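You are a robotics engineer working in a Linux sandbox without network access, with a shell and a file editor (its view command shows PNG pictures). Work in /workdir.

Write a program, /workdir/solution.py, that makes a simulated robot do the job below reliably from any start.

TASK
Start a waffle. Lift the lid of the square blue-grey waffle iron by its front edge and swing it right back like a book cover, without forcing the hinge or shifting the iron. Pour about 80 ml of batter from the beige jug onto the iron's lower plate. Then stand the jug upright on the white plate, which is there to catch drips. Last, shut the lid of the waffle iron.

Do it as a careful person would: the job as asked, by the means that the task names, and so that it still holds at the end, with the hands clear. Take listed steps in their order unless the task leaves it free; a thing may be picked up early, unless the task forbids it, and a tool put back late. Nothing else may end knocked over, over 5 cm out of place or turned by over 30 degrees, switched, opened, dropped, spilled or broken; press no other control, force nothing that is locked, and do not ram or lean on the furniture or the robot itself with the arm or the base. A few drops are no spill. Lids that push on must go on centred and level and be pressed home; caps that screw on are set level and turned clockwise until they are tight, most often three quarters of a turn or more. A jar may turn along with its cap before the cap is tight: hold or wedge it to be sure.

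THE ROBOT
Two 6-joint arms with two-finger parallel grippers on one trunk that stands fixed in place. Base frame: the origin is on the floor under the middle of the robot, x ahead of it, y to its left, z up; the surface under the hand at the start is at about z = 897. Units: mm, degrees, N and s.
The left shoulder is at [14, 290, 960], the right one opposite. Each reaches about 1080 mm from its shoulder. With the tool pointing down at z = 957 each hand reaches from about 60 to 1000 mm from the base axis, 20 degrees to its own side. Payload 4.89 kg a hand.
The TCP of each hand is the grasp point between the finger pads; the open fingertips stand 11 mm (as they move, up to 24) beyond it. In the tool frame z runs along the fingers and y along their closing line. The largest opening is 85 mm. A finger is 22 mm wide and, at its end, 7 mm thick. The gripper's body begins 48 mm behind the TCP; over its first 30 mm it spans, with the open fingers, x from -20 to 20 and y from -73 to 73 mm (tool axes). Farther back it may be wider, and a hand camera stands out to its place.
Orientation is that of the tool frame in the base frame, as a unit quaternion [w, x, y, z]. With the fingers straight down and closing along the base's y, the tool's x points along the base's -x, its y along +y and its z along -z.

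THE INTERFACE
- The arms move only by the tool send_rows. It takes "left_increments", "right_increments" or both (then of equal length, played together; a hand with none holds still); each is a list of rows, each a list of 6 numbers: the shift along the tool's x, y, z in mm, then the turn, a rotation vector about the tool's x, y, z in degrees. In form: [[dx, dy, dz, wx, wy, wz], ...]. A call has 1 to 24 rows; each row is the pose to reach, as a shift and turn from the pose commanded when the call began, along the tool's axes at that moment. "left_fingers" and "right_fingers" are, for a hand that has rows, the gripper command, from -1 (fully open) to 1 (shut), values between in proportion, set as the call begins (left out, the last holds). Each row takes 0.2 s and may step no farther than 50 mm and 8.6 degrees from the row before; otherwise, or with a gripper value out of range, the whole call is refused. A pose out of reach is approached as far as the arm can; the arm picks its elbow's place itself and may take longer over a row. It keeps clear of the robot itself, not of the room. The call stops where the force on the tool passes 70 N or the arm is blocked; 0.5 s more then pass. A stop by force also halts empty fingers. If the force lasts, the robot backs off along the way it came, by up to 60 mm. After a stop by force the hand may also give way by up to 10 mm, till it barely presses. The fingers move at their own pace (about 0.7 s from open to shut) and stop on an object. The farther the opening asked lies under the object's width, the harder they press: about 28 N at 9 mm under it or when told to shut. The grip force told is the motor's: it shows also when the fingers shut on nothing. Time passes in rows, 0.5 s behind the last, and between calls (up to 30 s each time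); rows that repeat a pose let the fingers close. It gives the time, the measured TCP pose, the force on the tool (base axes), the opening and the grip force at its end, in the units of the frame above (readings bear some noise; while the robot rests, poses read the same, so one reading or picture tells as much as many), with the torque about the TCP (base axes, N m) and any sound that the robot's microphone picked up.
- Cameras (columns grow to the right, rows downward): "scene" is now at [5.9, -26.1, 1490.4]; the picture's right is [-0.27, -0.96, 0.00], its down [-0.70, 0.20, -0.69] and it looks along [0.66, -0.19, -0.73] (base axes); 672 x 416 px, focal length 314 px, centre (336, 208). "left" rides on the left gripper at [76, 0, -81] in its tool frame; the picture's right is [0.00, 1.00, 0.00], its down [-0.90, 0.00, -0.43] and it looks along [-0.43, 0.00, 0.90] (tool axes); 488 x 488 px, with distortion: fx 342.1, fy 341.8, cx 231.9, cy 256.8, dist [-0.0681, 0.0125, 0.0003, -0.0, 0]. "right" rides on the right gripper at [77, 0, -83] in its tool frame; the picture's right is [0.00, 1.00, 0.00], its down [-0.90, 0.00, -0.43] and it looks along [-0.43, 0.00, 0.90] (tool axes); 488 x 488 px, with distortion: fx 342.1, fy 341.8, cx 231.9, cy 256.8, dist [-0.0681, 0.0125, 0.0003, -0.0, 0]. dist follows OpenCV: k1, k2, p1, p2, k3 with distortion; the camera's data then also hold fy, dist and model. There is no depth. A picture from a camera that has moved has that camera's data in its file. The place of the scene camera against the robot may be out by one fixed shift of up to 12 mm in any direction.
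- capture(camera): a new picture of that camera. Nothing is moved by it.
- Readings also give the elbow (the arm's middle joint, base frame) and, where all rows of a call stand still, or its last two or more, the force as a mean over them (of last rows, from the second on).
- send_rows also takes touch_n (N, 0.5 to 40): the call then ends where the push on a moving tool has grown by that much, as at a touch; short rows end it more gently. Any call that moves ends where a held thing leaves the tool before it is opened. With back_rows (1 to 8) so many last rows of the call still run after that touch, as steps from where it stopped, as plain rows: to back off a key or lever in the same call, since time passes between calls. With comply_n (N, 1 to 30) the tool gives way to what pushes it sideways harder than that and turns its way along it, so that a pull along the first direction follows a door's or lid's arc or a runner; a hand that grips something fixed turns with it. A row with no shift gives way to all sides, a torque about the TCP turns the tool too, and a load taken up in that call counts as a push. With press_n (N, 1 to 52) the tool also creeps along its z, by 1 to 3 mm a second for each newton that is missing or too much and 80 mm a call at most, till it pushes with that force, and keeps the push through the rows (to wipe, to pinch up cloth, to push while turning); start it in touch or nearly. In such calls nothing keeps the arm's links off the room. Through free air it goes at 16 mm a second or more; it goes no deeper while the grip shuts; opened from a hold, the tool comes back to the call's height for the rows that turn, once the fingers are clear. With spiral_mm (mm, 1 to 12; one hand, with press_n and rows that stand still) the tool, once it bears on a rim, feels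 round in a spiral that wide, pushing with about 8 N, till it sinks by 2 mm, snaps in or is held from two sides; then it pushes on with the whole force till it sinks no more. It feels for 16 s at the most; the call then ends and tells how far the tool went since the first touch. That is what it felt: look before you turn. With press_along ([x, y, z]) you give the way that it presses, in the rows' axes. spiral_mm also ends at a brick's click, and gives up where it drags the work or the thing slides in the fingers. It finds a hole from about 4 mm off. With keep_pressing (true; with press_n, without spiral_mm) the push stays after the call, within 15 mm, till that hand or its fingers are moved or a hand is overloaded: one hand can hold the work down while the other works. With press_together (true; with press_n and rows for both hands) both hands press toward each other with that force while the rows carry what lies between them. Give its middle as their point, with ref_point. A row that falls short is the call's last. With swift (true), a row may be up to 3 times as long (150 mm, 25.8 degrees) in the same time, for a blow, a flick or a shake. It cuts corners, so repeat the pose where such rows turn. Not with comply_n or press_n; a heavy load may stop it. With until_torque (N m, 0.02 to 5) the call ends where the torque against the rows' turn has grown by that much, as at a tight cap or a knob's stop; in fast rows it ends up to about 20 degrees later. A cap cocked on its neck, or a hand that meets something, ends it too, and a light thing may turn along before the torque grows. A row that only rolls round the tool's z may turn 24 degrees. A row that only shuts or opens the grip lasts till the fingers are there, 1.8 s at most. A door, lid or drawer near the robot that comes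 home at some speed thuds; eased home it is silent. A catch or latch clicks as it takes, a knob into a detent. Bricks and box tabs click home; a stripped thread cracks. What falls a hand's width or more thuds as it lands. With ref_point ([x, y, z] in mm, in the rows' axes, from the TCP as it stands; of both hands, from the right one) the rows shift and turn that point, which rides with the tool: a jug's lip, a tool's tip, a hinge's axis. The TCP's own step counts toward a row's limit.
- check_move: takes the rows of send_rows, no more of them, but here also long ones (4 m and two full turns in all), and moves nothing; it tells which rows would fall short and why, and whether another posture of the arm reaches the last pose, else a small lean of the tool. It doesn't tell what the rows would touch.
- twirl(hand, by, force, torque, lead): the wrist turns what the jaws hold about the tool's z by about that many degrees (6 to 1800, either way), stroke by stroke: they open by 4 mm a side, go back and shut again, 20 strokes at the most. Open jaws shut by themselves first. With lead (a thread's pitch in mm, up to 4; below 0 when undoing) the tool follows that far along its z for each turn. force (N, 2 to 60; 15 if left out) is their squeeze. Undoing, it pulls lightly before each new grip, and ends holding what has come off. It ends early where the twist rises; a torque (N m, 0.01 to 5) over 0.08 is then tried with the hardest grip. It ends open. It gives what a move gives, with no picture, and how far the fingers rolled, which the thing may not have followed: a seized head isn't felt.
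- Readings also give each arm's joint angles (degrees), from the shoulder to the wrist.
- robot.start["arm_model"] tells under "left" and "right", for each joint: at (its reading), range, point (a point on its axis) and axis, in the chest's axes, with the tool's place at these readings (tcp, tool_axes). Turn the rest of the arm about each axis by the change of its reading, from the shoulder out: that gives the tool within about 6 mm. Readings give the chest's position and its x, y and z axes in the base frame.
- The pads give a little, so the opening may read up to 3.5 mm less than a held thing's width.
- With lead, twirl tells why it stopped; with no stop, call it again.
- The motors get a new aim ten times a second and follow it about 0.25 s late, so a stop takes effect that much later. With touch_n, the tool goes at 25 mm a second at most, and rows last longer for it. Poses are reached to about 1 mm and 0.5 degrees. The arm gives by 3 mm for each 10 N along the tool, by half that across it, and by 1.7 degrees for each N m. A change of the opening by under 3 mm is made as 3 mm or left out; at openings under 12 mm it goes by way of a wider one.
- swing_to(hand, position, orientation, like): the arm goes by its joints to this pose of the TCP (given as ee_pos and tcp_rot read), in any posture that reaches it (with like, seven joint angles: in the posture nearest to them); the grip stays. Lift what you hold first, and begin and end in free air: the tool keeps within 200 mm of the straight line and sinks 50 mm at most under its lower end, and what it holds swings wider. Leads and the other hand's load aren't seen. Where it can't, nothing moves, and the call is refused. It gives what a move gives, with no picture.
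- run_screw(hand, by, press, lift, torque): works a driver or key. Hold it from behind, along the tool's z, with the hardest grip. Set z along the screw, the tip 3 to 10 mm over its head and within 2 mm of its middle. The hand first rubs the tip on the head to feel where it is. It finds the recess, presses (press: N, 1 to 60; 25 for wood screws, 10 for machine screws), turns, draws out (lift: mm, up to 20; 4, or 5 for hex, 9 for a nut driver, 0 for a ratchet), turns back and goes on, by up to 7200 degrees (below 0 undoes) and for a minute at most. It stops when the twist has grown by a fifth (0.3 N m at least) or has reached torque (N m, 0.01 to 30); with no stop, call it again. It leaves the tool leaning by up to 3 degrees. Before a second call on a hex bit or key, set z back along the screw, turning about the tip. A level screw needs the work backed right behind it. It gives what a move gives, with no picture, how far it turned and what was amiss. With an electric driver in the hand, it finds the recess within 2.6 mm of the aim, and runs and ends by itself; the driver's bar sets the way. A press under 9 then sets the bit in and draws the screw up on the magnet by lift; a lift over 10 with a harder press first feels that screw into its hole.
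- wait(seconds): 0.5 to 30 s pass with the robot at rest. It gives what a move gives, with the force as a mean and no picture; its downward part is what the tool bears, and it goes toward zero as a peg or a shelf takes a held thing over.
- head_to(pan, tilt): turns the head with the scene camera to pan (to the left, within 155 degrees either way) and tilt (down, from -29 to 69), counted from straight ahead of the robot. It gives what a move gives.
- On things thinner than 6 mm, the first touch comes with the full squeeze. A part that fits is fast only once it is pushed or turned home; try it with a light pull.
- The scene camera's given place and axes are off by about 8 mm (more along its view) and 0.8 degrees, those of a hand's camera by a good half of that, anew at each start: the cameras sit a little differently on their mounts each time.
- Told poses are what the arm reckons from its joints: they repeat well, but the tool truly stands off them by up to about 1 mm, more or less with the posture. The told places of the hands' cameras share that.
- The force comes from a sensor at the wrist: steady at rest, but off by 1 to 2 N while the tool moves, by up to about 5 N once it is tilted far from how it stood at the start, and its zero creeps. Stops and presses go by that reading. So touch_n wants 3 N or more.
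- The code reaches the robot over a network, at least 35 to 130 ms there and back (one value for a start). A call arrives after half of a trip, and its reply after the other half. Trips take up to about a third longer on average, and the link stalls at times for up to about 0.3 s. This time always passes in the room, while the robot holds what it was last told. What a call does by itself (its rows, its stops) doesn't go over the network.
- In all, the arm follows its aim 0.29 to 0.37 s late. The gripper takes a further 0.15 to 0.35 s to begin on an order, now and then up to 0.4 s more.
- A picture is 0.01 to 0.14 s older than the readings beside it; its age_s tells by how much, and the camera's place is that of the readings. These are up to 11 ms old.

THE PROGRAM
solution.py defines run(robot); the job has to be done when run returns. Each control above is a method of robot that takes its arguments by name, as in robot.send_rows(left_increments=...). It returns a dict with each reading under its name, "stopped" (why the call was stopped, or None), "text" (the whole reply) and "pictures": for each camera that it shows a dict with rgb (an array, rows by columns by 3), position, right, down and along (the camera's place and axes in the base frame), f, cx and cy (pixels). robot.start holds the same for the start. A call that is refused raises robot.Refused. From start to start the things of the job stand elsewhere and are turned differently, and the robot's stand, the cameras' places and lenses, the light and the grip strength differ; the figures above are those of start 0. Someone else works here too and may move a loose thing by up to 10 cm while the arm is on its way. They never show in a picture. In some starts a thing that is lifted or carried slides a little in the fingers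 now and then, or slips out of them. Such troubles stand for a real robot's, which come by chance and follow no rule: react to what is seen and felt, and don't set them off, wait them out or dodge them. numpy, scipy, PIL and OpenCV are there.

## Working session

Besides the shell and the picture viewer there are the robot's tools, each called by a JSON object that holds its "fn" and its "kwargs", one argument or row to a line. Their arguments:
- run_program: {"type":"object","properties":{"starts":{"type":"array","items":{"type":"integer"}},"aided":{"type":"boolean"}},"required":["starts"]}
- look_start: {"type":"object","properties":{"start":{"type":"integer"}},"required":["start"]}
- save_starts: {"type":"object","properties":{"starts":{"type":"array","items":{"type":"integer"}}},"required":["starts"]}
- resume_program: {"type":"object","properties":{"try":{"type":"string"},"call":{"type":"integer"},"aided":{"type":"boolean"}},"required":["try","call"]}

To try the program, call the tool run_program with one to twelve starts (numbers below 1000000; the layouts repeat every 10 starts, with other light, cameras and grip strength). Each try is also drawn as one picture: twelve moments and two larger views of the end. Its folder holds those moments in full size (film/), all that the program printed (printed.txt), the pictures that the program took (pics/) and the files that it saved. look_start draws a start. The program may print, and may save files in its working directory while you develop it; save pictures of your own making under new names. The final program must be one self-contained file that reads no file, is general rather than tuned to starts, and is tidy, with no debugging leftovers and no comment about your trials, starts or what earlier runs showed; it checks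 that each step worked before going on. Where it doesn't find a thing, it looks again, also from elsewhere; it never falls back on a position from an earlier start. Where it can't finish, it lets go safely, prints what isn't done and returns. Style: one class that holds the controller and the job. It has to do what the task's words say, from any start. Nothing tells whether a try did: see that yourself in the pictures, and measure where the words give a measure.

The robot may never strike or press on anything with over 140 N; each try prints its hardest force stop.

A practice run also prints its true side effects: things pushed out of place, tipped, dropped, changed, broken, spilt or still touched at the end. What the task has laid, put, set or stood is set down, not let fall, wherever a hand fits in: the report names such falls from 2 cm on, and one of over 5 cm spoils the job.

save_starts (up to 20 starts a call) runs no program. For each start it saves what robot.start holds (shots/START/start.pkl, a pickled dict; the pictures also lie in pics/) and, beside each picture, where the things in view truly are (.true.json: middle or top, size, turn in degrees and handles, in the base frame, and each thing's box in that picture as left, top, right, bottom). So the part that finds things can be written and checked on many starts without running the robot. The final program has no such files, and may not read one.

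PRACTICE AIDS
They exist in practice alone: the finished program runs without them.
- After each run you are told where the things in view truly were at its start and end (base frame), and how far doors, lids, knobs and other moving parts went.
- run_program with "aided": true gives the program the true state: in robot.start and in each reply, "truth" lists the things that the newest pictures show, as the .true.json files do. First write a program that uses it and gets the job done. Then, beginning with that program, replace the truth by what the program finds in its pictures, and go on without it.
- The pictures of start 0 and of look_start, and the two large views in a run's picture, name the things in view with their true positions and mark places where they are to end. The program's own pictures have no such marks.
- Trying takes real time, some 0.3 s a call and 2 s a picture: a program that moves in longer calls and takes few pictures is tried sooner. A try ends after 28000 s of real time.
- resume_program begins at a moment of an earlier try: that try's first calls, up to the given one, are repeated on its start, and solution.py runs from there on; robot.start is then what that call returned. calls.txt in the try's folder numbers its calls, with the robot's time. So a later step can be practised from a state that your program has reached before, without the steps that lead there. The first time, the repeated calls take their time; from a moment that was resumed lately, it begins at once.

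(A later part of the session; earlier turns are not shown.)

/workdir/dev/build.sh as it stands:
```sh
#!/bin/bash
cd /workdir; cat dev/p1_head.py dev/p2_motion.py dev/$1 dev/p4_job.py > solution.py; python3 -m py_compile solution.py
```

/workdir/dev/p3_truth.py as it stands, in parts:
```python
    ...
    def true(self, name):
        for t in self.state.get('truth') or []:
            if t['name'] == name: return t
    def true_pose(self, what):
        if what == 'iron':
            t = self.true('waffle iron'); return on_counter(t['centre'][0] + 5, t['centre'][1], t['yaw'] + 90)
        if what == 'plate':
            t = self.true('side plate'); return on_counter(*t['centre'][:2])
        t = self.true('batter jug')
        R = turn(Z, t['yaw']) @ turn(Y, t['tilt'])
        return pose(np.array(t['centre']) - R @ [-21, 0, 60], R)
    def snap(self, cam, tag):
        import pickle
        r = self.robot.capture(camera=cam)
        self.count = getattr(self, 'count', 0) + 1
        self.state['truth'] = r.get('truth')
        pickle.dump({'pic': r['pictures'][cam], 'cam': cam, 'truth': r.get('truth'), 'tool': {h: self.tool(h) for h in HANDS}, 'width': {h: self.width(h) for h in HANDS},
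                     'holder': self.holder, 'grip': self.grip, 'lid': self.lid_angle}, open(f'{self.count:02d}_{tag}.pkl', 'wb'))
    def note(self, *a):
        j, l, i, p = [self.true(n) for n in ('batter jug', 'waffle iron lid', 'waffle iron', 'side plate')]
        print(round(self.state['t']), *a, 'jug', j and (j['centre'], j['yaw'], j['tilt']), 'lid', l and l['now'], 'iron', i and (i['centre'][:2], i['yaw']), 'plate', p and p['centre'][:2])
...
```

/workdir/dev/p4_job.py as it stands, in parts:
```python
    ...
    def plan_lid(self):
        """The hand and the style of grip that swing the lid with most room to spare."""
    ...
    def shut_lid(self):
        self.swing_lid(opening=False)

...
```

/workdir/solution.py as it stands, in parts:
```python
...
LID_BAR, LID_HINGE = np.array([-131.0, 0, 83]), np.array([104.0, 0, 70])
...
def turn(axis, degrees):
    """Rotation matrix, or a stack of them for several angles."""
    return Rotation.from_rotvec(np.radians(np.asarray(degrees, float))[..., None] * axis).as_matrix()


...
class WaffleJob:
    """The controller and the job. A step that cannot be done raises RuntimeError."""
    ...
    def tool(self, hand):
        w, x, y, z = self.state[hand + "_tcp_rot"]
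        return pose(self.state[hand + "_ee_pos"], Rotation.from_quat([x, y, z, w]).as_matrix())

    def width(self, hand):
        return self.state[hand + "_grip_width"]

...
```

```bash
cd /workdir; cat dev/p4_job.py
```

```text
    # ------------------------------------------------------------------ the lid

    def lid_path(self, style, angles):
        """Tool poses that hold the lid's bar at these lid angles. The round bar turns between the pads."""
        shut_pitch, skew, camera_side, along = style
        angles = np.asarray(angles, float)
        pitch = np.interp(angles, (15, 75), (shut_pitch, 32))
        bar = swung(LID_HINGE, Y, angles) @ np.r_[LID_BAR + along * Y, 1]
        rotation = turn(Y, pitch) @ turn(Z, skew) @ pointing(0, 0) @ turn(Z, 90 * camera_side)
        return self.iron @ pose(bar[..., :3], rotation) @ pose(-3 * Z)

    def plan_lid(self):
        """The hand and the style of grip that swing the lid with most room to spare."""
        best = (-np.inf, -np.inf, None, None)
        for hand in HANDS:
            for style in product((35, 48, 60), (0, 25, -25), (1, -1), (0, 15, -15)):
                cost = 0.45 * (style[0] - 35) + 0.2 * abs(style[1]) + 0.2 * abs(style[3])
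                if 30 - cost <= best[0]:
                    continue
                arc = self.lid_path(style, np.linspace(0, LID_OPEN, 11))
                path = np.vstack([arc[:1] @ pose(-70 * Z), arc, arc[-1:] @ pose(-70 * Z)])
                free = self.clearance(hand, path, 40, ("lid", "iron"), other=self.park_pose(self.other(hand)))
                if min(free, 30) - cost > best[0]:
                    best = (min(free, 30) - cost, free, hand, style)
        if best[1] < 0:
            raise RuntimeError("the lid's handle cannot be reached")
        return best[2:]

    def take_lid(self):
        """Close a hand on the lid's bar. Returns the hand, the style of its grip and its force reading without load."""
        for _ in range(4):
            hand, style = self.plan_lid()
            self.park(self.other(hand))
            self.travel(hand, self.lid_path(style, self.lid_angle) @ pose(-70 * Z), width=42)
            if not self.confirm_iron(hand):
                self.find_again("iron")
                continue
            goal = self.lid_path(style, self.lid_angle)
            self.drive(hand, straight(self.tool(hand), goal @ pose(-45 * Z), 15)[1:])
            if not self.follow(hand, straight(self.tool(hand), goal, 5)[1:], touch_n=6):
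                self.pause(0.5)
                zero = self.force(hand)
                self.set_fingers(hand, 0)
                if 11 < self.width(hand) < 20:
                    return hand, style, zero
            self.back_off(hand, 42)
            self.find_again("iron")
        raise RuntimeError("the lid's handle could not be gripped")

    def back_off(self, hand, width, distance=70):
        """Open the fingers and draw them straight back."""
        self.set_fingers(hand, width)
        here = self.tool(hand)
        self.follow(hand, straight(here, here @ pose(-distance * Z), 10)[1:])

    def force(self, hand):
        return np.array(self.state.get(hand + "_mean force", self.state[hand + "_contact_force"]), float)

    def lead_lid(self, hand, style, end, zero):
        """Lead the gripped lid to an angle in short arcs, giving way to any pull towards or away from the hinge."""
        offset = np.zeros(3)
        marks = np.linspace(self.lid_angle, end, int(abs(end - self.lid_angle) / 6) + 2)
        for start, stop in zip(marks, marks[1:]):
            radial = self.iron[:3, :3] @ turn(Y, start) @ unit(LID_BAR - LID_HINGE)
            force = self.force(hand) - zero
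            self.note('arc', round(start), 'rad', round(force @ radial, 1), np.round(force, 1), np.round(offset, 1), self.width(hand))
            if np.linalg.norm(force) > 25 or self.width(hand) < 8:
                return None
            change = np.clip(0.18 * (force @ radial), -2, 2) * radial + 0.1 * (force @ self.iron[:3, 1]) * self.iron[:3, 1]
            shares = np.array([0.2, 0.4, 0.6, 0.8, 1, 1, 1])
            path = pose(offset + shares[:, None] * change) @ self.lid_path(style, start + shares * (stop - start))
            offset += change
            if self.follow(hand, path, bound=True):
                return None
        return offset

    def swing_lid(self, opening):
        """Open or shut the lid, and see that it stays so."""
        for _ in range(3):
            hand, style, zero = self.take_lid()
            near, end = (94.0, 98.0) if opening else (5.0, -4.0)
            offset = self.lead_lid(hand, style, near, zero)
            if offset is not None:
                creep = np.linspace(near, end, 25)[1:]
                self.follow(hand, pose(offset) @ self.lid_path(style, creep), bound=True, touch_n=4)
            self.note('end', self.state['stopped'], np.round(self.force(hand) - zero, 1), [l for l in self.state['text'].split('\n') if 'sound' in l])
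            self.back_off(hand, 34)
            self.lid_angle = end if opening else 0.0
            self.check_lid(hand)
            if self.lid_angle > 95 if opening else self.lid_angle < 2:
                return
        raise RuntimeError(f"the lid stands at {self.lid_angle:.0f} degrees")

    # ------------------------------------------------------------------ the jug

    @staticmethod
    def loop_grip(side, slant, pitch):
        """Tool pose in the jug's frame with one finger through the handle, so that the pads bear the jug's moment."""
        rotation = turn(Y, -JUG_BAR_LEAN) @ pointing(side * (90 - slant), pitch)
        return pose(JUG_BAR, rotation) @ pose(-2 * Z)

    @staticmethod
    def upright(grip, position, azimuth):
        """Jug poses, upright at a position and turned so that the hand that holds it points towards an azimuth."""
        return pose(position, turn(Z, np.asarray(azimuth) - heading(grip[:3, 2])))

    def carry_path(self, grip, start, goal, rows=None):
        """Tool poses that carry the jug, upright and with a soft start and end, between two tool poses."""
        a, b = (T @ np.linalg.inv(grip) for T in (start, goal))
        azimuths = heading(start[:3, 2]), heading(goal[:3, 2])
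        if rows is None:
            rows = int(max(gap(a, b)[0] / 13, abs(azimuths[1] - azimuths[0]) / 3.5, gap(start, goal)[0] / 16)) + 4
        s = (1 - np.cos(np.linspace(0, np.pi, rows + 1)[1:])) / 2
        position = a[:3, 3] + s[:, None] * (b[:3, 3] - a[:3, 3])
        return self.upright(grip, position, azimuths[0] + s * (azimuths[1] - azimuths[0])) @ grip

    def pour_path(self, grip, azimuth, tilts):
        """Tool poses that tilt the jug with its lip just short of the pan's middle and its wall clear of the pan."""
        tilts = np.atleast_1d(np.asarray(tilts, float))
        facing = self.upright(grip, np.zeros(3), azimuth)[:3, :3]
        to_edge = PAN_HALF / np.abs(self.iron[:3, :2].T @ facing[:, 0]).max() - 12
        angle = np.radians(np.maximum(tilts, 1))
        height = CARRY_HEIGHT + np.minimum(JUG_HEIGHT * np.cos(angle), to_edge / np.tan(angle))
        lip = self.iron[:3, 3] - 18 * facing[:, 0] + height[:, None] * Z
        return pose(lip, facing @ turn(Y, tilts)) @ pose((-JUG_RADIUS, 0, -JUG_HEIGHT)) @ grip

    def plan_pour(self, hand, grip, start):
        """The best (merit, hand azimuth) for pouring, coming from a tool pose."""
        options = []
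        for azimuth in range(-80, 81, 10):
            tilting = self.pour_path(grip, azimuth, np.linspace(0, 78, 7))
            path = np.vstack([self.carry_path(grip, start, tilting[0], 6), tilting])
            free = self.clearance(hand, path, 12, ("iron",), grip, self.park_pose(self.other(hand)))
            options.append((min(free, 35) - 0.02 * abs(azimuth - heading(start[:3, 2])), azimuth))
        return max(options)

    def plan_placing(self, hand, grip, start):
        """The best (merit, tool pose) with the jug standing on the plate, coming from a tool pose."""
        options = []
        for azimuth in range(-90, 91, 15):
            T = self.upright(grip, self.plate[:3, 3] + 5 * Z, azimuth) @ grip
            over = pose((CARRY_HEIGHT - 5) * Z) @ T
            path = np.vstack([self.carry_path(grip, start, over, 5), [T], [T @ pose(-70 * Z)]])
            other = self.park_pose(self.other(hand))
            free = min(self.clearance(hand, path[:-1], 30, ("counter", "plate"), grip, other),
                       self.clearance(hand, path[-1], 30, ("jug",), None, other))
            handle = (T @ np.linalg.inv(grip) @ np.r_[JUG_BAR, 1])[:3]
            room_at_lid = np.linalg.norm(handle - apply(self.iron, [LID_BAR - 60 * X])[0])
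            merit = min(free, 20) + 0.05 * min(room_at_lid, 150) - 0.02 * abs(azimuth - heading(start[:3, 2]))
            options.append((merit, free, T))
        return max(options, key=lambda option: option[0])[1:]

    def plan_jug(self):
        """The hand and the grip with which the jug can be picked up, poured from and put on the plate."""
        best = (0.0, None, None)
        for slant, pitch, side, hand in product((15, 28, 0), (42, 34), (1, -1), HANDS):
            grip = self.loop_grip(side, slant, pitch)
            cost = 0.4 * abs(slant - 15) + 0.5 * (42 - pitch)
            T = self.jug @ grip
            before, lifted = T @ pose(-65 * Z), pose(CARRY_HEIGHT * Z) @ T
            other = self.park_pose(self.other(hand))
            free = min(self.clearance(hand, [pose(70 * Z) @ before, before, T, lifted], 32, ("jug",), None, other) + 10,
                       35)
            if free - cost > best[0]:
                free = min(free, self.plan_pour(hand, grip, lifted)[0])
            if free - cost > best[0]:
                free = min(free, self.plan_placing(hand, grip, lifted)[0] + 10)
            if free - cost > best[0]:
                best = (free - cost, hand, grip)
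        if best[1] is None:
            raise RuntimeError("the jug's handle cannot be reached")
        return best[1:]

    def take_jug(self):
        """Grip the jug through its handle and lift it."""
        for _ in range(5):
            hand, grip = self.plan_jug()
            self.park(self.other(hand))
            self.travel(hand, self.jug @ grip @ pose(-65 * Z), width=32)
            if not self.confirm_jug(hand):
                self.find_again("jug")
                continue
            goal = self.jug @ grip
            self.drive(hand, straight(self.tool(hand), goal @ pose(-48 * Z), 12)[1:])
            if not self.follow(hand, straight(self.tool(hand), goal, 4)[1:], touch_n=4):
                self.set_fingers(hand, 0)
                if 8 < self.width(hand) < 17:
                    self.holder, self.grip = hand, swung(JUG_BAR, Y, -JUG_SAG) @ grip
                    lifted = pose(CARRY_HEIGHT * Z) @ self.jug @ self.grip
                    self.carry(straight(goal, pose(15 * Z) @ self.jug @ self.grip, 3)[1:])
                    self.carry(self.carry_path(self.grip, self.aim[hand], lifted))
                    return
            self.back_off(hand, 32)
            self.find_again("jug")
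        raise RuntimeError("the jug's handle could not be gripped")

    def carry(self, path):
        """Follow a path with the jug, and see that it is still held."""
        self.drive(self.holder, path)
        if self.width(self.holder) < 6:
            raise RuntimeError("the jug has slipped from the fingers")

    def plan_gauging(self):
        """A tool pose for holding the jug in the open, and one from which the other hand looks straight into it."""
        hand, start = self.holder, self.aim[self.holder]
        watcher = self.other(hand)
        best = (0.0, None, None)
        for side, azimuth in product((0, -100, 100), (0, 30, -30, 60, -60)):
            cost = 0.03 * abs(side) + 0.02 * abs(azimuth - heading(start[:3, 2]))
            if 25 - cost <= best[0]:
                continue
            spot = apply(self.room, [(-235, side, CARRY_HEIGHT)])[0]
            T = self.upright(self.grip, spot, azimuth) @ self.grip
            free = min(25, self.clearance(hand, self.carry_path(self.grip, start, T, 5), 12, (), self.grip),
                       self.plan_pour(hand, self.grip, T)[0])
            if free - cost > best[0]:
                room, _, view = self.viewpoint([watcher], spot + JUG_HEIGHT * Z, (165,), (103.5,),
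                                               (0, 30, -30, 60, -60, 90, -90, 120, -120, 150, -150), other=T)
                if min(free, room) - cost > best[0]:
                    best = (min(free, room) - cost, T, view)
        if best[1] is None:
            raise RuntimeError("no place to look into the jug")
        return best[1:]

    def gauge(self, place, view):
        """Show the jug to the other hand's camera. Returns the ml in it and renews the knowledge of the grip."""
        hand, watcher = self.holder, self.other(self.holder)
        self.carry(self.carry_path(self.grip, self.aim[hand], place))
        self.travel(watcher, view, width=85)
        volume = self.read_level(watcher)
        self.park(watcher)
        return volume

    @staticmethod
    def volume_below(level):
        """The ml in the upright jug at a level above its foot."""
        low, high = np.interp((JUG_FLOOR, level), (JUG_FLOOR, JUG_HEIGHT), JUG_BORE)
        return np.pi * (level - JUG_FLOOR) * (low * low + low * high + high * high) / 3000

    @staticmethod
    def tilt_that_keeps(volume):
        """The tilt at which just this many ml stay behind the lip."""
        tilts = np.arange(88.0, 0, -0.5)
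        z = np.linspace(JUG_FLOOR, JUG_HEIGHT, 200)
        radius = np.interp(z, (JUG_FLOOR, JUG_HEIGHT), JUG_BORE)
        shore = np.clip((JUG_BORE[1] - (JUG_HEIGHT - z) / np.tan(np.radians(tilts))[:, None]) / radius, -1, 1)
        area = radius ** 2 * (np.arccos(shore) - shore * np.sqrt(1 - shore ** 2))
        return float(np.interp(volume, area.mean(1) * (JUG_HEIGHT - JUG_FLOOR) / 1000, tilts))

    def pour_once(self, onset, tilt):
        """Tilt the jug over the pan, slowly from where the batter reaches the lip, let it run, and right the jug."""
        hand = self.holder
        merit, azimuth = self.plan_pour(hand, self.grip, self.aim[hand])
        if merit < 0:
            raise RuntimeError("the pan cannot be reached with the jug")
        self.carry(self.carry_path(self.grip, self.aim[hand], self.pour_path(self.grip, azimuth, 0)[0]))
        ease = (1 - np.cos(np.linspace(0, np.pi, 25)[1:])) / 2
        dry = min(onset, tilt) - 6
        self.carry(self.pour_path(self.grip, azimuth, dry * ease))
        self.carry(self.pour_path(self.grip, azimuth, np.linspace(dry, tilt, 25)[1:]))
        self.pause(7)
        self.note("pouring", tilt)
        self.carry(self.pour_path(self.grip, azimuth, tilt - 20 * ease[1::2]))
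        self.carry(self.pour_path(self.grip, azimuth, (tilt - 20) * (1 - ease)))

    def pour(self):
        """Pour the portion in a first, short helping and then the rest, gauging the jug in between."""
        place, view = self.plan_gauging()
        full = left = self.gauge(place, view)
        excess, helping = 0.0, 0.65 * PORTION_ML
        for _ in range(5):
            tilt = self.tilt_that_keeps(left - helping) + excess
            self.pour_once(self.tilt_that_keeps(left), tilt)
            before, left = left, self.gauge(place, view)
            print(f"poured {full - left:.0f} ml of {full:.0f} ml")
            helping = PORTION_ML - (full - left)
            if helping < 7:
                return
            excess = tilt - self.tilt_that_keeps(left) if before - left > 5 else excess + 2
        raise RuntimeError(f"only {full - left:.0f} ml came out")

    def place_jug(self):
        """Stand the jug on the middle of the plate and let go."""
        hand = self.holder
        self.confirm_plate()
        free, T = self.plan_placing(hand, self.grip, self.aim[hand])
        if free < 0:
            raise RuntimeError("the plate cannot be reached with the jug")
        self.carry(self.carry_path(self.grip, self.aim[hand], pose((CARRY_HEIGHT - 5) * Z) @ T))
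        self.carry(self.carry_path(self.grip, self.aim[hand], pose(14 * Z) @ T))
        self.set_down(pose(-10 * Z) @ T)
        self.check_jug_on_plate()

    def set_down(self, lowest):
        """Lower the jug till its weight is taken, and draw the finger out of the handle."""
        hand = self.holder
        self.follow(hand, straight(self.tool(hand), lowest, 1.2)[1:], touch_n=4.5)
        self.note("landed")
        self.jug = self.tool(hand) @ np.linalg.inv(self.grip)
        self.holder = None
        self.back_off(hand, 30)

    # ------------------------------------------------------------------ the job

    def open_lid(self):
        self.inspect("iron")
        self.swing_lid(opening=True)

    def pour_batter(self):
        self.inspect("jug")
        self.take_jug()
        self.pour()

    def shut_lid(self):
        self.swing_lid(opening=False)

    def run(self):
        steps = [("find the iron, the jug and the plate", self.survey), ("open the lid", self.open_lid),
                 ("pour the batter", self.pour_batter), ("stand the jug on the plate", self.place_jug),
                 ("shut the lid", self.shut_lid)]
        for index, (name, step) in enumerate(steps):
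            step()
            self.note(name)
        for hand in HANDS:
            self.park(hand)
```

```bash
cd /workdir; cat dev/p3_truth.py; tail -20 solution.py; cat dev/base.py dev/mont.py dev/fake.py
```

```text
    # ---- aided stand-ins for the vision
    def true(self, name):
        for t in self.state.get('truth') or []:
            if t['name'] == name: return t
    def true_pose(self, what):
        if what == 'iron':
            t = self.true('waffle iron'); return on_counter(t['centre'][0] + 5, t['centre'][1], t['yaw'] + 90)
        if what == 'plate':
            t = self.true('side plate'); return on_counter(*t['centre'][:2])
        t = self.true('batter jug')
        R = turn(Z, t['yaw']) @ turn(Y, t['tilt'])
        return pose(np.array(t['centre']) - R @ [-21, 0, 60], R)
    def snap(self, cam, tag):
        import pickle
        r = self.robot.capture(camera=cam)
        self.count = getattr(self, 'count', 0) + 1
        self.state['truth'] = r.get('truth')
        pickle.dump({'pic': r['pictures'][cam], 'cam': cam, 'truth': r.get('truth'), 'tool': {h: self.tool(h) for h in HANDS}, 'width': {h: self.width(h) for h in HANDS},
                     'holder': self.holder, 'grip': self.grip, 'lid': self.lid_angle}, open(f'{self.count:02d}_{tag}.pkl', 'wb'))
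    def note(self, *a):
        j, l, i, p = [self.true(n) for n in ('batter jug', 'waffle iron lid', 'waffle iron', 'side plate')]
        print(round(self.state['t']), *a, 'jug', j and (j['centre'], j['yaw'], j['tilt']), 'lid', l and l['now'], 'iron', i and (i['centre'][:2], i['yaw']), 'plate', p and p['centre'][:2])
    def survey(self):
        for hand in HANDS: self.park(hand)
        self.state = self.robot.head_to(pan=0, tilt=45)
        self.snap('scene', 'survey')
        self.room = self.iron = self.true_pose('iron'); self.jug = self.true_pose('jug'); self.plate = self.true_pose('plate')
    def inspect(self, what):
        if what == 'iron':
            hand = self.go_and_look(HANDS, apply(self.iron, [(-45, 0, 90)])[0], (330,), (70, 60), (0, 20, -20))
        else:
            for h in HANDS: self.park(h)
            hand = self.go_and_look(HANDS, self.jug[:3, 3] + JUG_HEIGHT * Z, (230, 200), (103.5, 90), (0, 30, -30, 60, -60))
        self.snap(hand, what + 'top')
        setattr(self, what, self.true_pose(what))
    def find_again(self, what):
        self.note('again', what)
        for hand in HANDS: self.park(hand)
        self.snap('scene', 'again')
        setattr(self, what, self.true_pose(what))
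        self.inspect(what)
    def confirm_iron(self, hand):
        self.snap(hand, 'ironpre'); self.note('ironpre', hand)
        return gap(self.iron, self.true_pose('iron'))[0] < 5
    def check_lid(self, hand):
        self.snap(hand, 'ironpost'); self.lid_angle = self.true('waffle iron lid')['now']
    def confirm_jug(self, hand):
        self.snap(hand, 'jugpre'); self.note('jugpre', hand)
        return gap(self.jug, self.true_pose('jug'))[0] < 5
    def read_level(self, watcher):
        self.pause(1.5)
        self.snap(watcher, 'level'); self.snap(self.holder, 'held'); self.snap('scene', 'heldscene'); self.note('level', np.round(self.state[self.holder + '_mean force'], 1))
        self.levels = getattr(self, 'levels', [260, 208, 180])
        return self.levels.pop(0)
    def confirm_plate(self):
        self.plate = self.true_pose('plate')
    def check_jug_on_plate(self):
        for h in HANDS: self.park(h)
        self.jug = self.true_pose('jug')
        self.snap('scene', 'placed')
        self.inspect('jug')

        self.pour()

    def shut_lid(self):
        self.swing_lid(opening=False)

    def run(self):
        steps = [("find the iron, the jug and the plate", self.survey), ("open the lid", self.open_lid),
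                 ("pour the batter", self.pour_batter), ("stand the jug on the plate", self.place_jug),
                 ("shut the lid", self.shut_lid)]
        for index, (name, step) in enumerate(steps):
            step()
            self.note(name)
        for hand in HANDS:
            self.park(hand)

def run(robot):
    J = WaffleJob(robot); J.snap('scene', 'x')
    J.room = J.iron = J.true_pose('iron'); J.jug = J.true_pose('jug'); J.plate = J.true_pose('plate'); J.lid_angle = 100
    print(J.plan_lid())
    J.shut_lid()
import numpy as np, cv2, pickle, time, os
from scipy.spatial.transform import Rotation as Rot

def unit(v):
    v = np.asarray(v, float)
    return v / np.linalg.norm(v)

def turn(axis, deg):
    return Rot.from_rotvec(unit(axis) * np.radians(deg)).as_matrix()

def frame(z, y):
    z = unit(z); y = np.asarray(y, float); y = unit(y - z * (y @ z))
    return np.column_stack([np.cross(y, z), y, z])

def quat_R(q):
    return Rot.from_quat([q[1], q[2], q[3], q[0]]).as_matrix()

def R_quat(R):
    q = Rot.from_matrix(R).as_quat()
    return [float(q[3]), float(q[0]), float(q[1]), float(q[2])]

class Ctl:
    def __init__(s, robot):
        s.r = robot; s.last = robot.start; s.cmd = {}; s.n = 0
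        for h in ('left', 'right'): s.sync(h)
    def pose(s, h):
        return np.array(s.last[h + '_ee_pos'], float), quat_R(s.last[h + '_tcp_rot'])
    def sync(s, h):
        s.cmd[h] = s.pose(h)
    def send(s, h, poses, fingers=None, **kw):
        for i in range(0, len(poses), 24):
            p0, R0 = s.cmd[h]
            part = poses[i:i + 24]
            rows = [[float(x) for x in np.r_[R0.T @ (p - p0), np.degrees(Rot.from_matrix(R0.T @ R).as_rotvec())]] for p, R in part]
            a = {h + '_increments': rows}
            if fingers is not None: a[h + '_fingers'] = float(fingers)
            s.last = s.r.send_rows(**a, **kw)
            if s.last['stopped']:
                print('STOPPED', s.last['stopped']); s.sync(h); return False
            s.cmd[h] = part[-1]
        return True
    def line(s, a, b, mm=40, deg=7):
        (p0, R0), (p1, R1) = a, b
        p1 = np.asarray(p1, float)
        rv = Rot.from_matrix(R0.T @ R1).as_rotvec()
        n = max(1, int(np.ceil(max(np.linalg.norm(p1 - p0) / mm, np.degrees(np.linalg.norm(rv)) / deg))))
        return [(p0 + (p1 - p0) * k / n, R0 @ Rot.from_rotvec(rv * k / n).as_matrix()) for k in range(1, n + 1)]
    def move(s, h, p, R=None, mm=40, deg=7, fingers=None, **kw):
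        if R is None: R = s.cmd[h][1]
        return s.send(h, s.line(s.cmd[h], (p, R), mm, deg), fingers, **kw)
    def swing(s, h, p, R, like=None):
        kw = {} if like is None else {'like': [float(x) for x in like]}
        s.last = s.r.swing_to(hand=h, position=[float(x) for x in p], orientation=R_quat(R), **kw)
        s.sync(h)
    def snap(s, cam, name=None):
        r = s.r.capture(camera=cam)
        pic = r['pictures'][cam]
        if name:
            pickle.dump({'pic': pic, 'truth': r.get('truth'), 'last': {k: v for k, v in s.last.items() if k != 'pictures'}}, open(name + '.pkl', 'wb'))
        return pic
    def say(s, h, tag=''):
        L = s.last
        print(tag, 't', L['t'], 'p', L[h + '_ee_pos'], 'err', np.round(s.pose(h)[0] - s.cmd[h][0], 1), np.round(np.degrees(Rot.from_matrix(s.pose(h)[1] @ s.cmd[h][1].T).as_rotvec()), 1), 'F', L[h + '_contact_force'], 'M', L[h + '_moment'], 'w', L[h + '_grip_width'], 'gf', L[h + '_gripper_force'], 'q', L[h + '_joint angles'])

CAM_P = np.array([76.5, 0, -82.0])
CAM_ALONG = unit([-0.43, 0, 0.903])
def cam_pose(cam_pos, along, right):
    """tool pose that puts the hand camera there"""
    Rc = frame(along, right)             # columns: ., right, along
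    Rt = frame(CAM_ALONG, [0, 1, 0])
    R = Rc @ Rt.T
    return np.asarray(cam_pos, float) - R @ CAM_P, R

MIR = np.diag([1., -1., 1.])
R_ZERO = np.array([[-1., 0, 0], [0, 0, 1], [0, 1, 0]])
BASE = np.array([60., -420., 960.])
LIM = np.array([[-170, 170], [-95, 112], [2, 164], [-66, 273], [-170, 170], [-175, 175]], float)
def ik(h, p, R, flip=1):
    p = np.asarray(p, float)
    if h == 'left': p, R = MIR @ p, MIR @ R @ MIR
    W = p - 242 * R[:, 2] - BASE
    r = np.hypot(W[0], W[1])
    if r < 140: return None
    q1 = np.arctan2(W[1], W[0]) - np.arcsin(134 / r)
    M = turn([0, 0, 1], -np.degrees(q1)) @ R @ R_ZERO.T
    q5 = flip * np.arccos(np.clip(M[1, 1], -1, 1))
    s = np.sign(flip)
    phi = np.arctan2(-s * M[0, 1], -s * M[2, 1])
    q6 = np.arctan2(-s * M[1, 0], s * M[1, 2])
    u = np.sqrt(r * r - 134 ** 2) - 100 * np.cos(phi); w = W[2] + 100 * np.sin(phi)
    c = (u * u + w * w - 425 ** 2 - 392 ** 2) / (2 * 425 * 392)
    if abs(c) > 1: return None
    q3 = np.arccos(c)
    q2 = np.arctan2(u, w) - np.arctan2(392 * np.sin(q3), 425 + 392 * np.cos(q3))
    q = np.degrees([q1, q2, q3, q2 + q3 - phi, q5, q6])
    q[3] = (q[3] + 76) % 360 - 76
    return q
def okq(q, m=3):
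    return q is not None and np.all(q > LIM[:, 0] + m) and np.all(q < LIM[:, 1] - m)
def q7(q): return [q[0], q[1], 0, q[2], q[3], q[4], q[5]]

class View:
    def __init__(s, pic):
        s.rgb = pic['rgb']; s.pos = np.array(pic['position'], float)
        s.R = np.array([pic['right'], pic['down'], pic['along']], float)
        s.K = np.array([[pic['f'], 0, pic['cx']], [0, pic.get('fy', pic['f']), pic['cy']], [0, 0, 1.]])
        s.dist = np.array(pic.get('dist', np.zeros(5)), float)
    def proj(s, P):
        c = (np.asarray(P, float) - s.pos) @ s.R.T
        x, y = c[..., 0] / c[..., 2], c[..., 1] / c[..., 2]
        k1, k2, p1, p2, k3 = s.dist
        r2 = x * x + y * y; g = 1 + r2 * (k1 + r2 * (k2 + r2 * k3))
        return np.stack([s.K[0, 0] * (x * g + 2 * p1 * x * y + p2 * (r2 + 2 * x * x)) + s.K[0, 2], s.K[1, 1] * (y * g + p1 * (r2 + 2 * y * y) + 2 * p2 * x * y) + s.K[1, 2]], -1)
    def ray(s, uv):
        n = cv2.undistortPoints(np.asarray(uv, float).reshape(-1, 1, 2), s.K, s.dist).reshape(-1, 2)
        return np.c_[n, np.ones(len(n))] @ s.R
    def plane(s, o, u, v, nu, nv):
        """resample picture on a plane: pixel (i,j) = o + j*u + i*v"""
        j, i = np.meshgrid(np.arange(nu), np.arange(nv))
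        P = np.asarray(o, float) + j[..., None] * np.asarray(u, float) + i[..., None] * np.asarray(v, float)
        uv = s.proj(P).astype(np.float32)
        return cv2.remap(s.rgb, uv[..., 0], uv[..., 1], cv2.INTER_CUBIC)

def thing(r, name):
    for t in r.get('truth') or []:
        if t['name'] == name: return t
def jug_true(r):
    t = thing(r, 'batter jug')
    a = np.radians(t['yaw'])
    return np.array([t['centre'][0] + 21 * np.cos(a), t['centre'][1] + 21 * np.sin(a), t['foot_top_z'][0]]), t['yaw']
def grasp_in_jug(r, z, alpha, up):
    a = np.radians(alpha)
    return np.array([-r, 0, z], float), frame([np.cos(a), 0, -np.sin(a)], [0, -up, 0])
def compose(a, b): return a[0] + a[1] @ b[0], a[1] @ b[1]
def inverse(a): return -a[1].T @ a[0], a[1].T
def loop_grasp(side, psi, alpha, up, z=74, back=2):
    p, a = np.radians(psi), np.radians(alpha)
    zz = np.array([np.cos(a) * np.sin(p), side * np.cos(a) * np.cos(p), -np.sin(a)])
    R = frame(zz, up * np.cross(zz, [0, 0, 1]))
    return np.array([-88, 0, z], float) - back * zz, R
import sys,cv2,numpy as np
out=sys.argv[1]; sc=float(sys.argv[2]); cols=int(sys.argv[3]); fs=sys.argv[4:]
ims=[]
for f in fs:
    rot=f.endswith('!'); f=f.rstrip('!')
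    i=cv2.imread(f)
    if rot: i=cv2.rotate(i,cv2.ROTATE_180)
    i=cv2.resize(i,None,fx=sc,fy=sc,interpolation=cv2.INTER_CUBIC if sc>1 else cv2.INTER_AREA)
    cv2.putText(i,'/'.join(f.split('/')[-3:])[-34:],(3,12),0,0.4,(0,255,255),1)
    ims.append(i)
H=max(i.shape[0] for i in ims);W=max(i.shape[1] for i in ims)
rows=(len(ims)+cols-1)//cols
M=np.zeros((rows*H,cols*W,3),np.uint8)
for k,i in enumerate(ims): M[k//cols*H:k//cols*H+i.shape[0],k%cols*W:k%cols*W+i.shape[1]]=i
cv2.imwrite(out,M)
"""kinematic dry run of the planner on the saved layouts"""
import sys,json,pickle,time,os; sys.path.insert(0,'/workdir')
import numpy as np
import solution as S
from solution import *
class Fake:
    def __init__(s,n):
        s.start=pickle.load(open(f'/workdir/shots/{n}/start.pkl','rb')); s.start.pop('pictures')
        th={}
        for c in ['scene','left','right']:
            for t in json.load(open(f'/workdir/shots/{n}/pics/000_{c}.true.json'))['things']: th[t['name']]=t
        s.th=th; s.start['truth']=list(th.values()); s.st=dict(s.start); s.calls=0
    def send_rows(s,**k):
        s.calls+=1
        for h in HANDS:
            if h+'_increments' in k:
                rows=np.array(k[h+'_increments']); w,x,y,z=s.st[h+'_tcp_rot']
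                T=pose(s.st[h+'_ee_pos'],Rotation.from_quat([x,y,z,w]).as_matrix())
                P=[T]+[T@pose(r[:3],Rotation.from_rotvec(np.radians(r[3:])).as_matrix()) for r in rows]
                for a,b in zip(P,P[1:]):
                    g=gap(a,b); assert g[0]<=50 and g[1]<=8.6,g
                q=Rotation.from_matrix(P[-1][:3,:3]).as_quat()
                s.st[h+'_ee_pos']=P[-1][:3,3]; s.st[h+'_tcp_rot']=[q[3],*q[:3]]; s.st['t']+=0.2*len(rows)+0.5
                if h+'_fingers' in k: s.st[h+'_grip_width']=max(13,(1-k[h+'_fingers'])*42.5)
                s.st[h+'_mean force']=[0,0,0]
        return dict(s.st)
    def head_to(s,**k): return dict(s.st)
    def wait(s,**k): return dict(s.st)
class Dry(WaffleJob):
    def snap(s,*a): pass
    def note(s,*a): pass
    def check_lid(s,h): pass
    def check_jug_on_plate(s):
        for h in HANDS: s.park(h)
    def plan_lid(s):
        r=super().plan_lid(); print('  lid',r); return r
    def plan_jug(s):
        r=super().plan_jug(); print('  jug',r[0],round(heading(r[1][:3,2])),round(heading((s.jug@r[1])[:3,2])), 'pour',np.round(s.plan_pour(r[0],r[1],pose(84*Z)@s.jug@r[1]))); return r
    def plan_gauging(s):
        r=super().plan_gauging(); print('  gauge',r[0][:3,3].round(),round(heading(r[0][:3,2])),r[1][:3,3].round()); return r
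if __name__=='__main__':
  S.print=lambda *a:None
  for n in range(10):
    t=time.time(); f=Fake(n); print(n)
    try: Dry(f).run()
    except RuntimeError as e: print('  FAIL',e)
    print('  ',f.calls,round(f.st['t']),round(time.time()-t,1))
```

{"fn": "resume_program", "kwargs": {
  "try": "008_start4",
  "call": 73,
  "aided": true
}}

```text
start 4: the program ran to its end; ended at 262 s after 27 calls; force stops 0; side effects: none; picture: runs/009_start4/film.png
truly, at the start (base frame, mm): waffle iron lid middle [716.0, 100.0, 979.0], turned to -0.0 degrees (shut 0.0, open 100.0); batter jug middle [503.0, -185.0, 957.0], turned 122.0 degrees; waffle iron middle [711.0, 100.0, 929.0], turned -90.0 degrees; side plate middle [455.0, 222.0, 908.0], turned 87.0 degrees; citrus press ram middle [720.0, -230.0, 1161.0], slid to -0.0 (shut 0.0, open 70.0)
truly, at the end (base frame, mm): waffle iron lid middle [716.0, 101.0, 979.0], turned to -0.0 degrees (shut 0.0, open 100.0); batter jug middle [475.0, 215.0, 965.0], turned 161.0 degrees; waffle iron middle [711.0, 101.0, 929.0], turned -90.0 degrees; side plate middle [455.0, 222.0, 908.0], turned 87.0 degrees; waffle iron switch middle [591.0, 32.0, 915.0], turned to -25.0 degrees (shut -25.0, open 25.0); sandwich press switch middle [609.0, 360.0, 925.0], turned to -7.0 degrees (shut -7.0, open 7.0); tableware top drawer middle [621.0, 125.0, 737.0], slid to 0.0 (shut 0.0, open 440.0); citrus press ram middle [720.0, -230.0, 1161.0], slid to -0.0 (shut 0.0, open 70.0); citrus press middle [740.0, -230.0, 1069.0], turned -90.0 degrees; sandwich middle [477.0, 469.0, 931.0], turned -90.0 degrees; sandwich board middle [480.0, 469.0, 903.0], turned -90.0 degrees; sandwich press lid middle [723.0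, 470.0, 990.0], turned to -0.0 degrees (shut 0.0, open 100.0); waffle iron cord middle [932.0, -38.0, 939.0]; sandwich press middle [746.0, 470.0, 931.0], turned -90.0 degrees; gas button middle [710.0, -510.0, 1289.0], slid to -0.0 (shut 0.0, open 5.0); soda maker head middle [716.0, -510.0, 1262.0], slid to 0.5 (shut 0.0, open 110.0)
truly, parts that move: waffle iron lid turns from 0 (shut) to 100 (open) degrees: -0 at the start, -0 to 98.4 on the way, -0 at the end; citrus press ram slides from 0 (shut) to 70 (open) mm: -0 at the start, -0 to -0 on the way, -0 at the end; soda maker head slides from 0 (shut) to 110 (open) mm: 0.5 at the start, 0.5 to 0.5 on the way, 0.5 at the end; waffle iron switch turns from -25 (shut) to 25 (open) degrees: -25 at the start, -25 to -25 on the way, -25 at the end; sandwich press switch turns from -7 (shut) to 7 (open) degrees: -7 at the start, -7 to -7 on the way, -7 at the end; tableware top drawer slides from 0 (shut) to 440 (open) mm: 0 at the start, 0 to 0 on the way, 0 at the end; sandwich press lid turns from 0 (shut) to 100 (open) degrees: -0 at the start, -0 to -0 on the way, -0 at the end; cereal cupboard drawer slides from 0 (shut) to 440 (open) mm: 0 at the start, 0 to 0 on the way, 0 at the end
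455.0, 222.0]
225 arc 88 rad -16.7 [  2.6  -0.4 -16.8] [-0.4 -0.1 -2.5] 15.6 jug ([475.0, 215.0, 965.0], 161.0, 0) lid 86.9 iron ([711.0, 101.0], -90.0) plate [455.0, 222.0]
227 arc 82 rad -14.5 [  3.9  -0.2 -14.2] [-0.4 -0.1 -4.5] 15.6 jug ([475.0, 215.0, 965.0], 161.0, 0) lid 81.0 iron ([711.0, 101.0], -90.0) plate [455.0, 222.0]
229 arc 76 rad -10.1 [ 4.2 -0.9 -9.5] [-0.2 -0.1 -6.5] 15.6 jug ([475.0, 215.0, 965.0], 161.0, 0) lid 75.2 iron ([711.0, 101.0], -90.0) plate [455.0, 222.0]
232 arc 70 rad -7.6 [ 4.3 -0.5 -6.6] [ 0.1 -0.2 -8.2] 15.6 jug ([475.0, 215.0, 965.0], 161.0, 0) lid 69.5 iron ([711.0, 101.0], -90.0) plate [455.0, 222.0]
234 arc 64 rad 2.9 [ 0.3 -0.4  3.3] [ 0.5 -0.3 -9.5] 15.6 jug ([475.0, 215.0, 965.0], 161.0, 0) lid 63.1 iron ([711.0, 101.0], -90.0) plate [455.0, 222.0]
236 arc 58 rad -0.1 [ 1.6 -3.2  0.7] [ 0.3 -0.3 -9.1] 15.3 jug ([475.0, 215.0, 965.0], 161.0, 0) lid 56.8 iron ([711.0, 101.0], -90.0) plate [455.0, 222.0]
238 arc 52 rad -1.7 [ 1.8 -0.2 -0.8] [ 0.3 -0.6 -9.1] 15.3 jug ([475.0, 215.0, 965.0], 161.0, 0) lid 51.1 iron ([711.0, 101.0], -90.0) plate [455.0, 222.0]
240 arc 47 rad -1.6 [ 1.7 -3.4 -0.7] [ 0.5 -0.6 -9.3] 15.6 jug ([475.0, 215.0, 965.0], 161.0, 0) lid 45.2 iron ([711.0, 101.0], -90.0) plate [455.0, 222.0]
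242 arc 41 rad -1.0 [ 1.  -0.9 -0.4] [ 0.6 -1.  -9.5] 15.6 jug ([475.0, 215.0, 965.0], 161.0, 0) lid 39.3 iron ([711.0, 101.0], -90.0) plate [455.0, 222.0]
244 arc 35 rad -2.4 [ 2.2 -1.  -1.1] [ 0.8 -1.1 -9.7] 15.6 jug ([475.0, 215.0, 965.0], 161.0, 0) lid 33.5 iron ([711.0, 101.0], -90.0) plate [455.0, 222.0]
246 arc 29 rad -0.9 [ 0.9 -0.8 -0.3] [ 1.1 -1.2 -9.9] 15.6 jug ([475.0, 215.0, 965.0], 161.0, 0) lid 27.6 iron ([711.0, 101.0], -90.0) plate [455.0, 222.0]
249 arc 23 rad -0.7 [ 0.6 -0.6 -0.4] [  1.3  -1.3 -10. ] 15.6 jug ([475.0, 215.0, 965.0], 161.0, 0) lid 21.6 iron ([711.0, 101.0], -90.0) plate [455.0, 222.0]
251 arc 17 rad -2.6 [ 2.5 -1.4 -0.7] [  1.4  -1.3 -10.1] 15.6 jug ([475.0, 215.0, 965.0], 161.0, 0) lid 15.6 iron ([711.0, 101.0], -90.0) plate [455.0, 222.0]
253 arc 11 rad -1.9 [ 1.8 -0.7 -0.6] [  1.8  -1.5 -10.2] 15.6 jug ([475.0, 215.0, 965.0], 161.0, 0) lid 9.6 iron ([711.0, 101.0], -90.0) plate [455.0, 222.0]
258 end stopped in row 12 (left hand): the force on the tool changed by as much as was asked; the commanded pose now lies on the row's line, as far along as the tool got [ 5.5 -1.6 -5.3] [] jug ([475.0, 215.0, 965.0], 161.0, 0) lid 0.3 iron ([711.0, 101.0], -90.0) plate [455.0, 222.0]
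```

```bash
cd /workdir; head -5 runs/009_start4/printed.txt; cat runs/009_start4/calls.txt | tail -32 | cut -c1-200; python3 - <<'E'
import pickle,glob
for f in sorted(glob.glob('runs/009_start4/*.pkl')+glob.glob('runs/008_start*/*iron*.pkl')):
    d=pickle.load(open(f,'rb'))
    for t in d['truth']:
        if t['name'] in('waffle iron lid',): print(f,{k:v for k,v in t.items() if k!='box'})
E
```

```text
('left', (60, 0, -1, 0))
213 ironpre left jug ([475.0, 215.0, 965.0], 161.0, 0) lid 97.7 iron ([711.0, 100.0], -90.0) plate [455.0, 222.0]
221 arc 100 rad -2.7 [-1.  -0.1 -2.6] [0. 0. 0.] 15.6 jug ([475.0, 215.0, 965.0], 161.0, 0) lid 98.4 iron ([711.0, 100.0], -90.0) plate [455.0, 222.0]
223 arc 94 rad -17.8 [  1.   -0.6 -18.1] [-0.1 -0.  -0.5] 15.6 jug ([475.0, 215.0, 965.0], 161.0, 0) lid 93.3 iron ([710.0, 100.0], -90.0) plate [455.0, 222.0]
225 arc 88 rad -16.7 [  2.6  -0.4 -16.8] [-0.4 -0.1 -2.5] 15.6 jug ([475.0, 215.0, 965.0], 161.0, 0) lid 86.9 iron ([711.0, 101.0], -90.0) plate [455.0, 222.0]
69 203.3 s send_rows
70 203.4 s capture
71 204.8 s send_rows
72 208.5 s send_rows
73 208.6 s capture
74 208.7 s capture
75 213.4 s send_rows
76 213.5 s capture
77 214.6 s send_rows
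78 217.3 s send_rows
79 218.4 s wait
80 220.8 s send_rows
81 222.9 s send_rows
82 225.0 s send_rows
83 227.2 s send_rows
84 229.3 s send_rows
85 231.5 s send_rows
86 233.6 s send_rows
87 235.7 s send_rows
88 237.9 s send_rows
89 240.0 s send_rows
90 242.2 s send_rows
91 244.3 s send_rows
92 246.4 s send_rows
93 248.6 s send_rows
94 250.7 s send_rows
95 252.8 s send_rows
96 255.0 s send_rows
97 258.0 s send_rows
98 260.1 s send_rows
99 262.3 s send_rows
100 262.4 s capture
runs/008_start2/02_irontop.pkl {'name': 'waffle iron lid', 'centre': [766.0, 0.0, 979.0], 'handles': [[635.0, 0.0, 980.0]], 'moves': 'turns', 'axis': [0.0, 1.0, 0.0], 'pivot': [870.0, 0.0, 967.0], 'now': -0.0, 'shut_open': [0.0, 100.0]}
runs/008_start2/03_ironpre.pkl {'name': 'waffle iron lid', 'centre': [766.0, 0.0, 979.0], 'handles': [[635.0, 0.0, 980.0]], 'moves': 'turns', 'axis': [0.0, 1.0, 0.0], 'pivot': [870.0, 0.0, 967.0], 'now': -0.0, 'shut_open': [0.0, 100.0]}
runs/008_start2/04_ironpost.pkl {'name': 'waffle iron lid', 'centre': [897.0, 0.0, 1068.0], 'handles': [[918.0, 0.0, 1197.0]], 'moves': 'turns', 'axis': [0.0, 1.0, 0.0], 'pivot': [870.0, 0.0, 967.0], 'now': 98.6, 'shut_open': [0.0, 100.0]}
runs/008_start2/18_ironpre.pkl {'name': 'waffle iron lid', 'centre': [898.0, 0.0, 1068.0], 'handles': [[920.0, 0.0, 1197.0]], 'moves': 'turns', 'axis': [0.0, 1.0, 0.0], 'pivot': [870.0, 0.0, 967.0], 'now': 99.1, 'shut_open': [0.0, 100.0]}
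runs/008_start2/19_ironpost.pkl {'name': 'waffle iron lid', 'centre': [766.0, 0.0, 979.0], 'handles': [[635.0, 0.0, 980.0]], 'moves': 'turns', 'axis': [0.0, 1.0, 0.0], 'pivot': [870.0, 0.0, 967.0], 'now': -0.0, 'shut_open': [0.0, 100.0]}
runs/008_start4/02_irontop.pkl {'name': 'waffle iron lid', 'centre': [716.0, 100.0, 979.0], 'handles': [[585.0, 100.0, 980.0]], 'moves': 'turns', 'axis': [0.0, 1.0, 0.0], 'pivot': [820.0, 100.0, 967.0], 'now': -0.0, 'shut_open': [0.0, 100.0]}
runs/008_start4/03_ironpre.pkl {'name': 'waffle iron lid', 'centre': [716.0, 100.0, 979.0], 'handles': [[585.0, 100.0, 980.0]], 'moves': 'turns', 'axis': [0.0, 1.0, 0.0], 'pivot': [820.0, 100.0, 967.0], 'now': -0.0, 'shut_open': [0.0, 100.0]}
runs/008_start4/04_ironpost.pkl {'name': 'waffle iron lid', 'centre': [845.0, 100.0, 1069.0], 'handles': [[863.0, 100.0, 1198.0]], 'moves': 'turns', 'axis': [0.0, 1.0, 0.0], 'pivot': [820.0, 100.0, 967.0], 'now': 97.3, 'shut_open': [0.0, 100.0]}
runs/008_start4/18_ironpre.pkl {'name': 'waffle iron lid', 'centre': [846.0, 100.0, 1069.0], 'handles': [[864.0, 100.0, 1198.0]], 'moves': 'turns', 'axis': [0.0, 1.0, 0.0], 'pivot': [820.0, 100.0, 967.0], 'now': 97.7, 'shut_open': [0.0, 100.0]}
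runs/008_start4/19_ironpost.pkl {'name': 'waffle iron lid', 'centre': [695.0, 99.0, 979.0], 'handles': [[565.0, 99.0, 980.0]], 'moves': 'turns', 'axis': [0.0, 1.0, 0.0], 'pivot': [800.0, 98.0, 967.0], 'now': -0.0, 'shut_open': [0.0, 100.0]}
runs/009_start4/01_x.pkl {'name': 'waffle iron lid', 'centre': [846.0, 100.0, 1069.0], 'handles': [[864.0, 100.0, 1198.0]], 'moves': 'turns', 'axis': [0.0, 1.0, 0.0], 'pivot': [820.0, 100.0, 967.0], 'now': 97.7, 'shut_open': [0.0, 100.0]}
runs/009_start4/02_ironpre.pkl {'name': 'waffle iron lid', 'centre': [846.0, 100.0, 1069.0], 'handles': [[864.0, 100.0, 1198.0]], 'moves': 'turns', 'axis': [0.0, 1.0, 0.0], 'pivot': [820.0, 100.0, 967.0], 'now': 97.7, 'shut_open': [0.0, 100.0]}
runs/009_start4/03_ironpost.pkl {'name': 'waffle iron lid', 'centre': [716.0, 101.0, 979.0], 'handles': [[585.0, 100.0, 980.0]], 'moves': 'turns', 'axis': [0.0, 1.0, 0.0], 'pivot': [820.0, 101.0, 967.0], 'now': -0.0, 'shut_open': [0.0, 100.0]}
```

```bash
cd /workdir; python3 - <<'E'
import re
s=open('dev/p4_job.py').read()
s=s.replace("""            self.note('arc', round(start), 'rad', round(force @ radial, 1), np.round(force, 1), np.round(offset, 1), self.width(hand))
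""","""            self.dbg_arc(hand, start, force, radial, offset)
""")
open('dev/p4_job.py','w').write(s)
s=open('dev/p3_truth.py').read()
s+='''    def dbg_arc(self, hand, start, force, radial, offset):
        l = self.true('waffle iron lid')
        bar = np.array(l['pivot']) + turn(Y, l['now']) @ (LID_BAR - LID_HINGE)
        T = self.tool(hand)
        print('arc', round(start), 'lid', l['now'], 'rad', round(force @ radial, 1), np.round(force, 1), 'off', np.round(offset, 1), 'meas-aim', np.round(T[:3, 3] - self.aim[hand][:3, 3], 1), np.round(np.degrees(Rotation.from_matrix(T[:3,:3] @ self.aim[hand][:3,:3].T).as_rotvec()), 1),
              'bar in tool', np.round(T[:3, :3].T @ (bar - T[:3, 3]), 1), 'pivot', l['pivot'], self.width(hand))
'''
open('dev/p3_truth.py','w').write(s)
E
cat > dev/t_lid.py <<'E'

def run(robot):
    J = WaffleJob(robot); J.snap('scene', 'x')
    J.room = J.iron = J.true_pose('iron'); J.jug = J.true_pose('jug'); J.plate = J.true_pose('plate'); J.lid_angle = 97.7
    print(J.plan_lid())
    J.shut_lid()
E
dev/build.sh p3_truth.py; cat dev/t_lid.py >> solution.py
```

```text
(no output)
```

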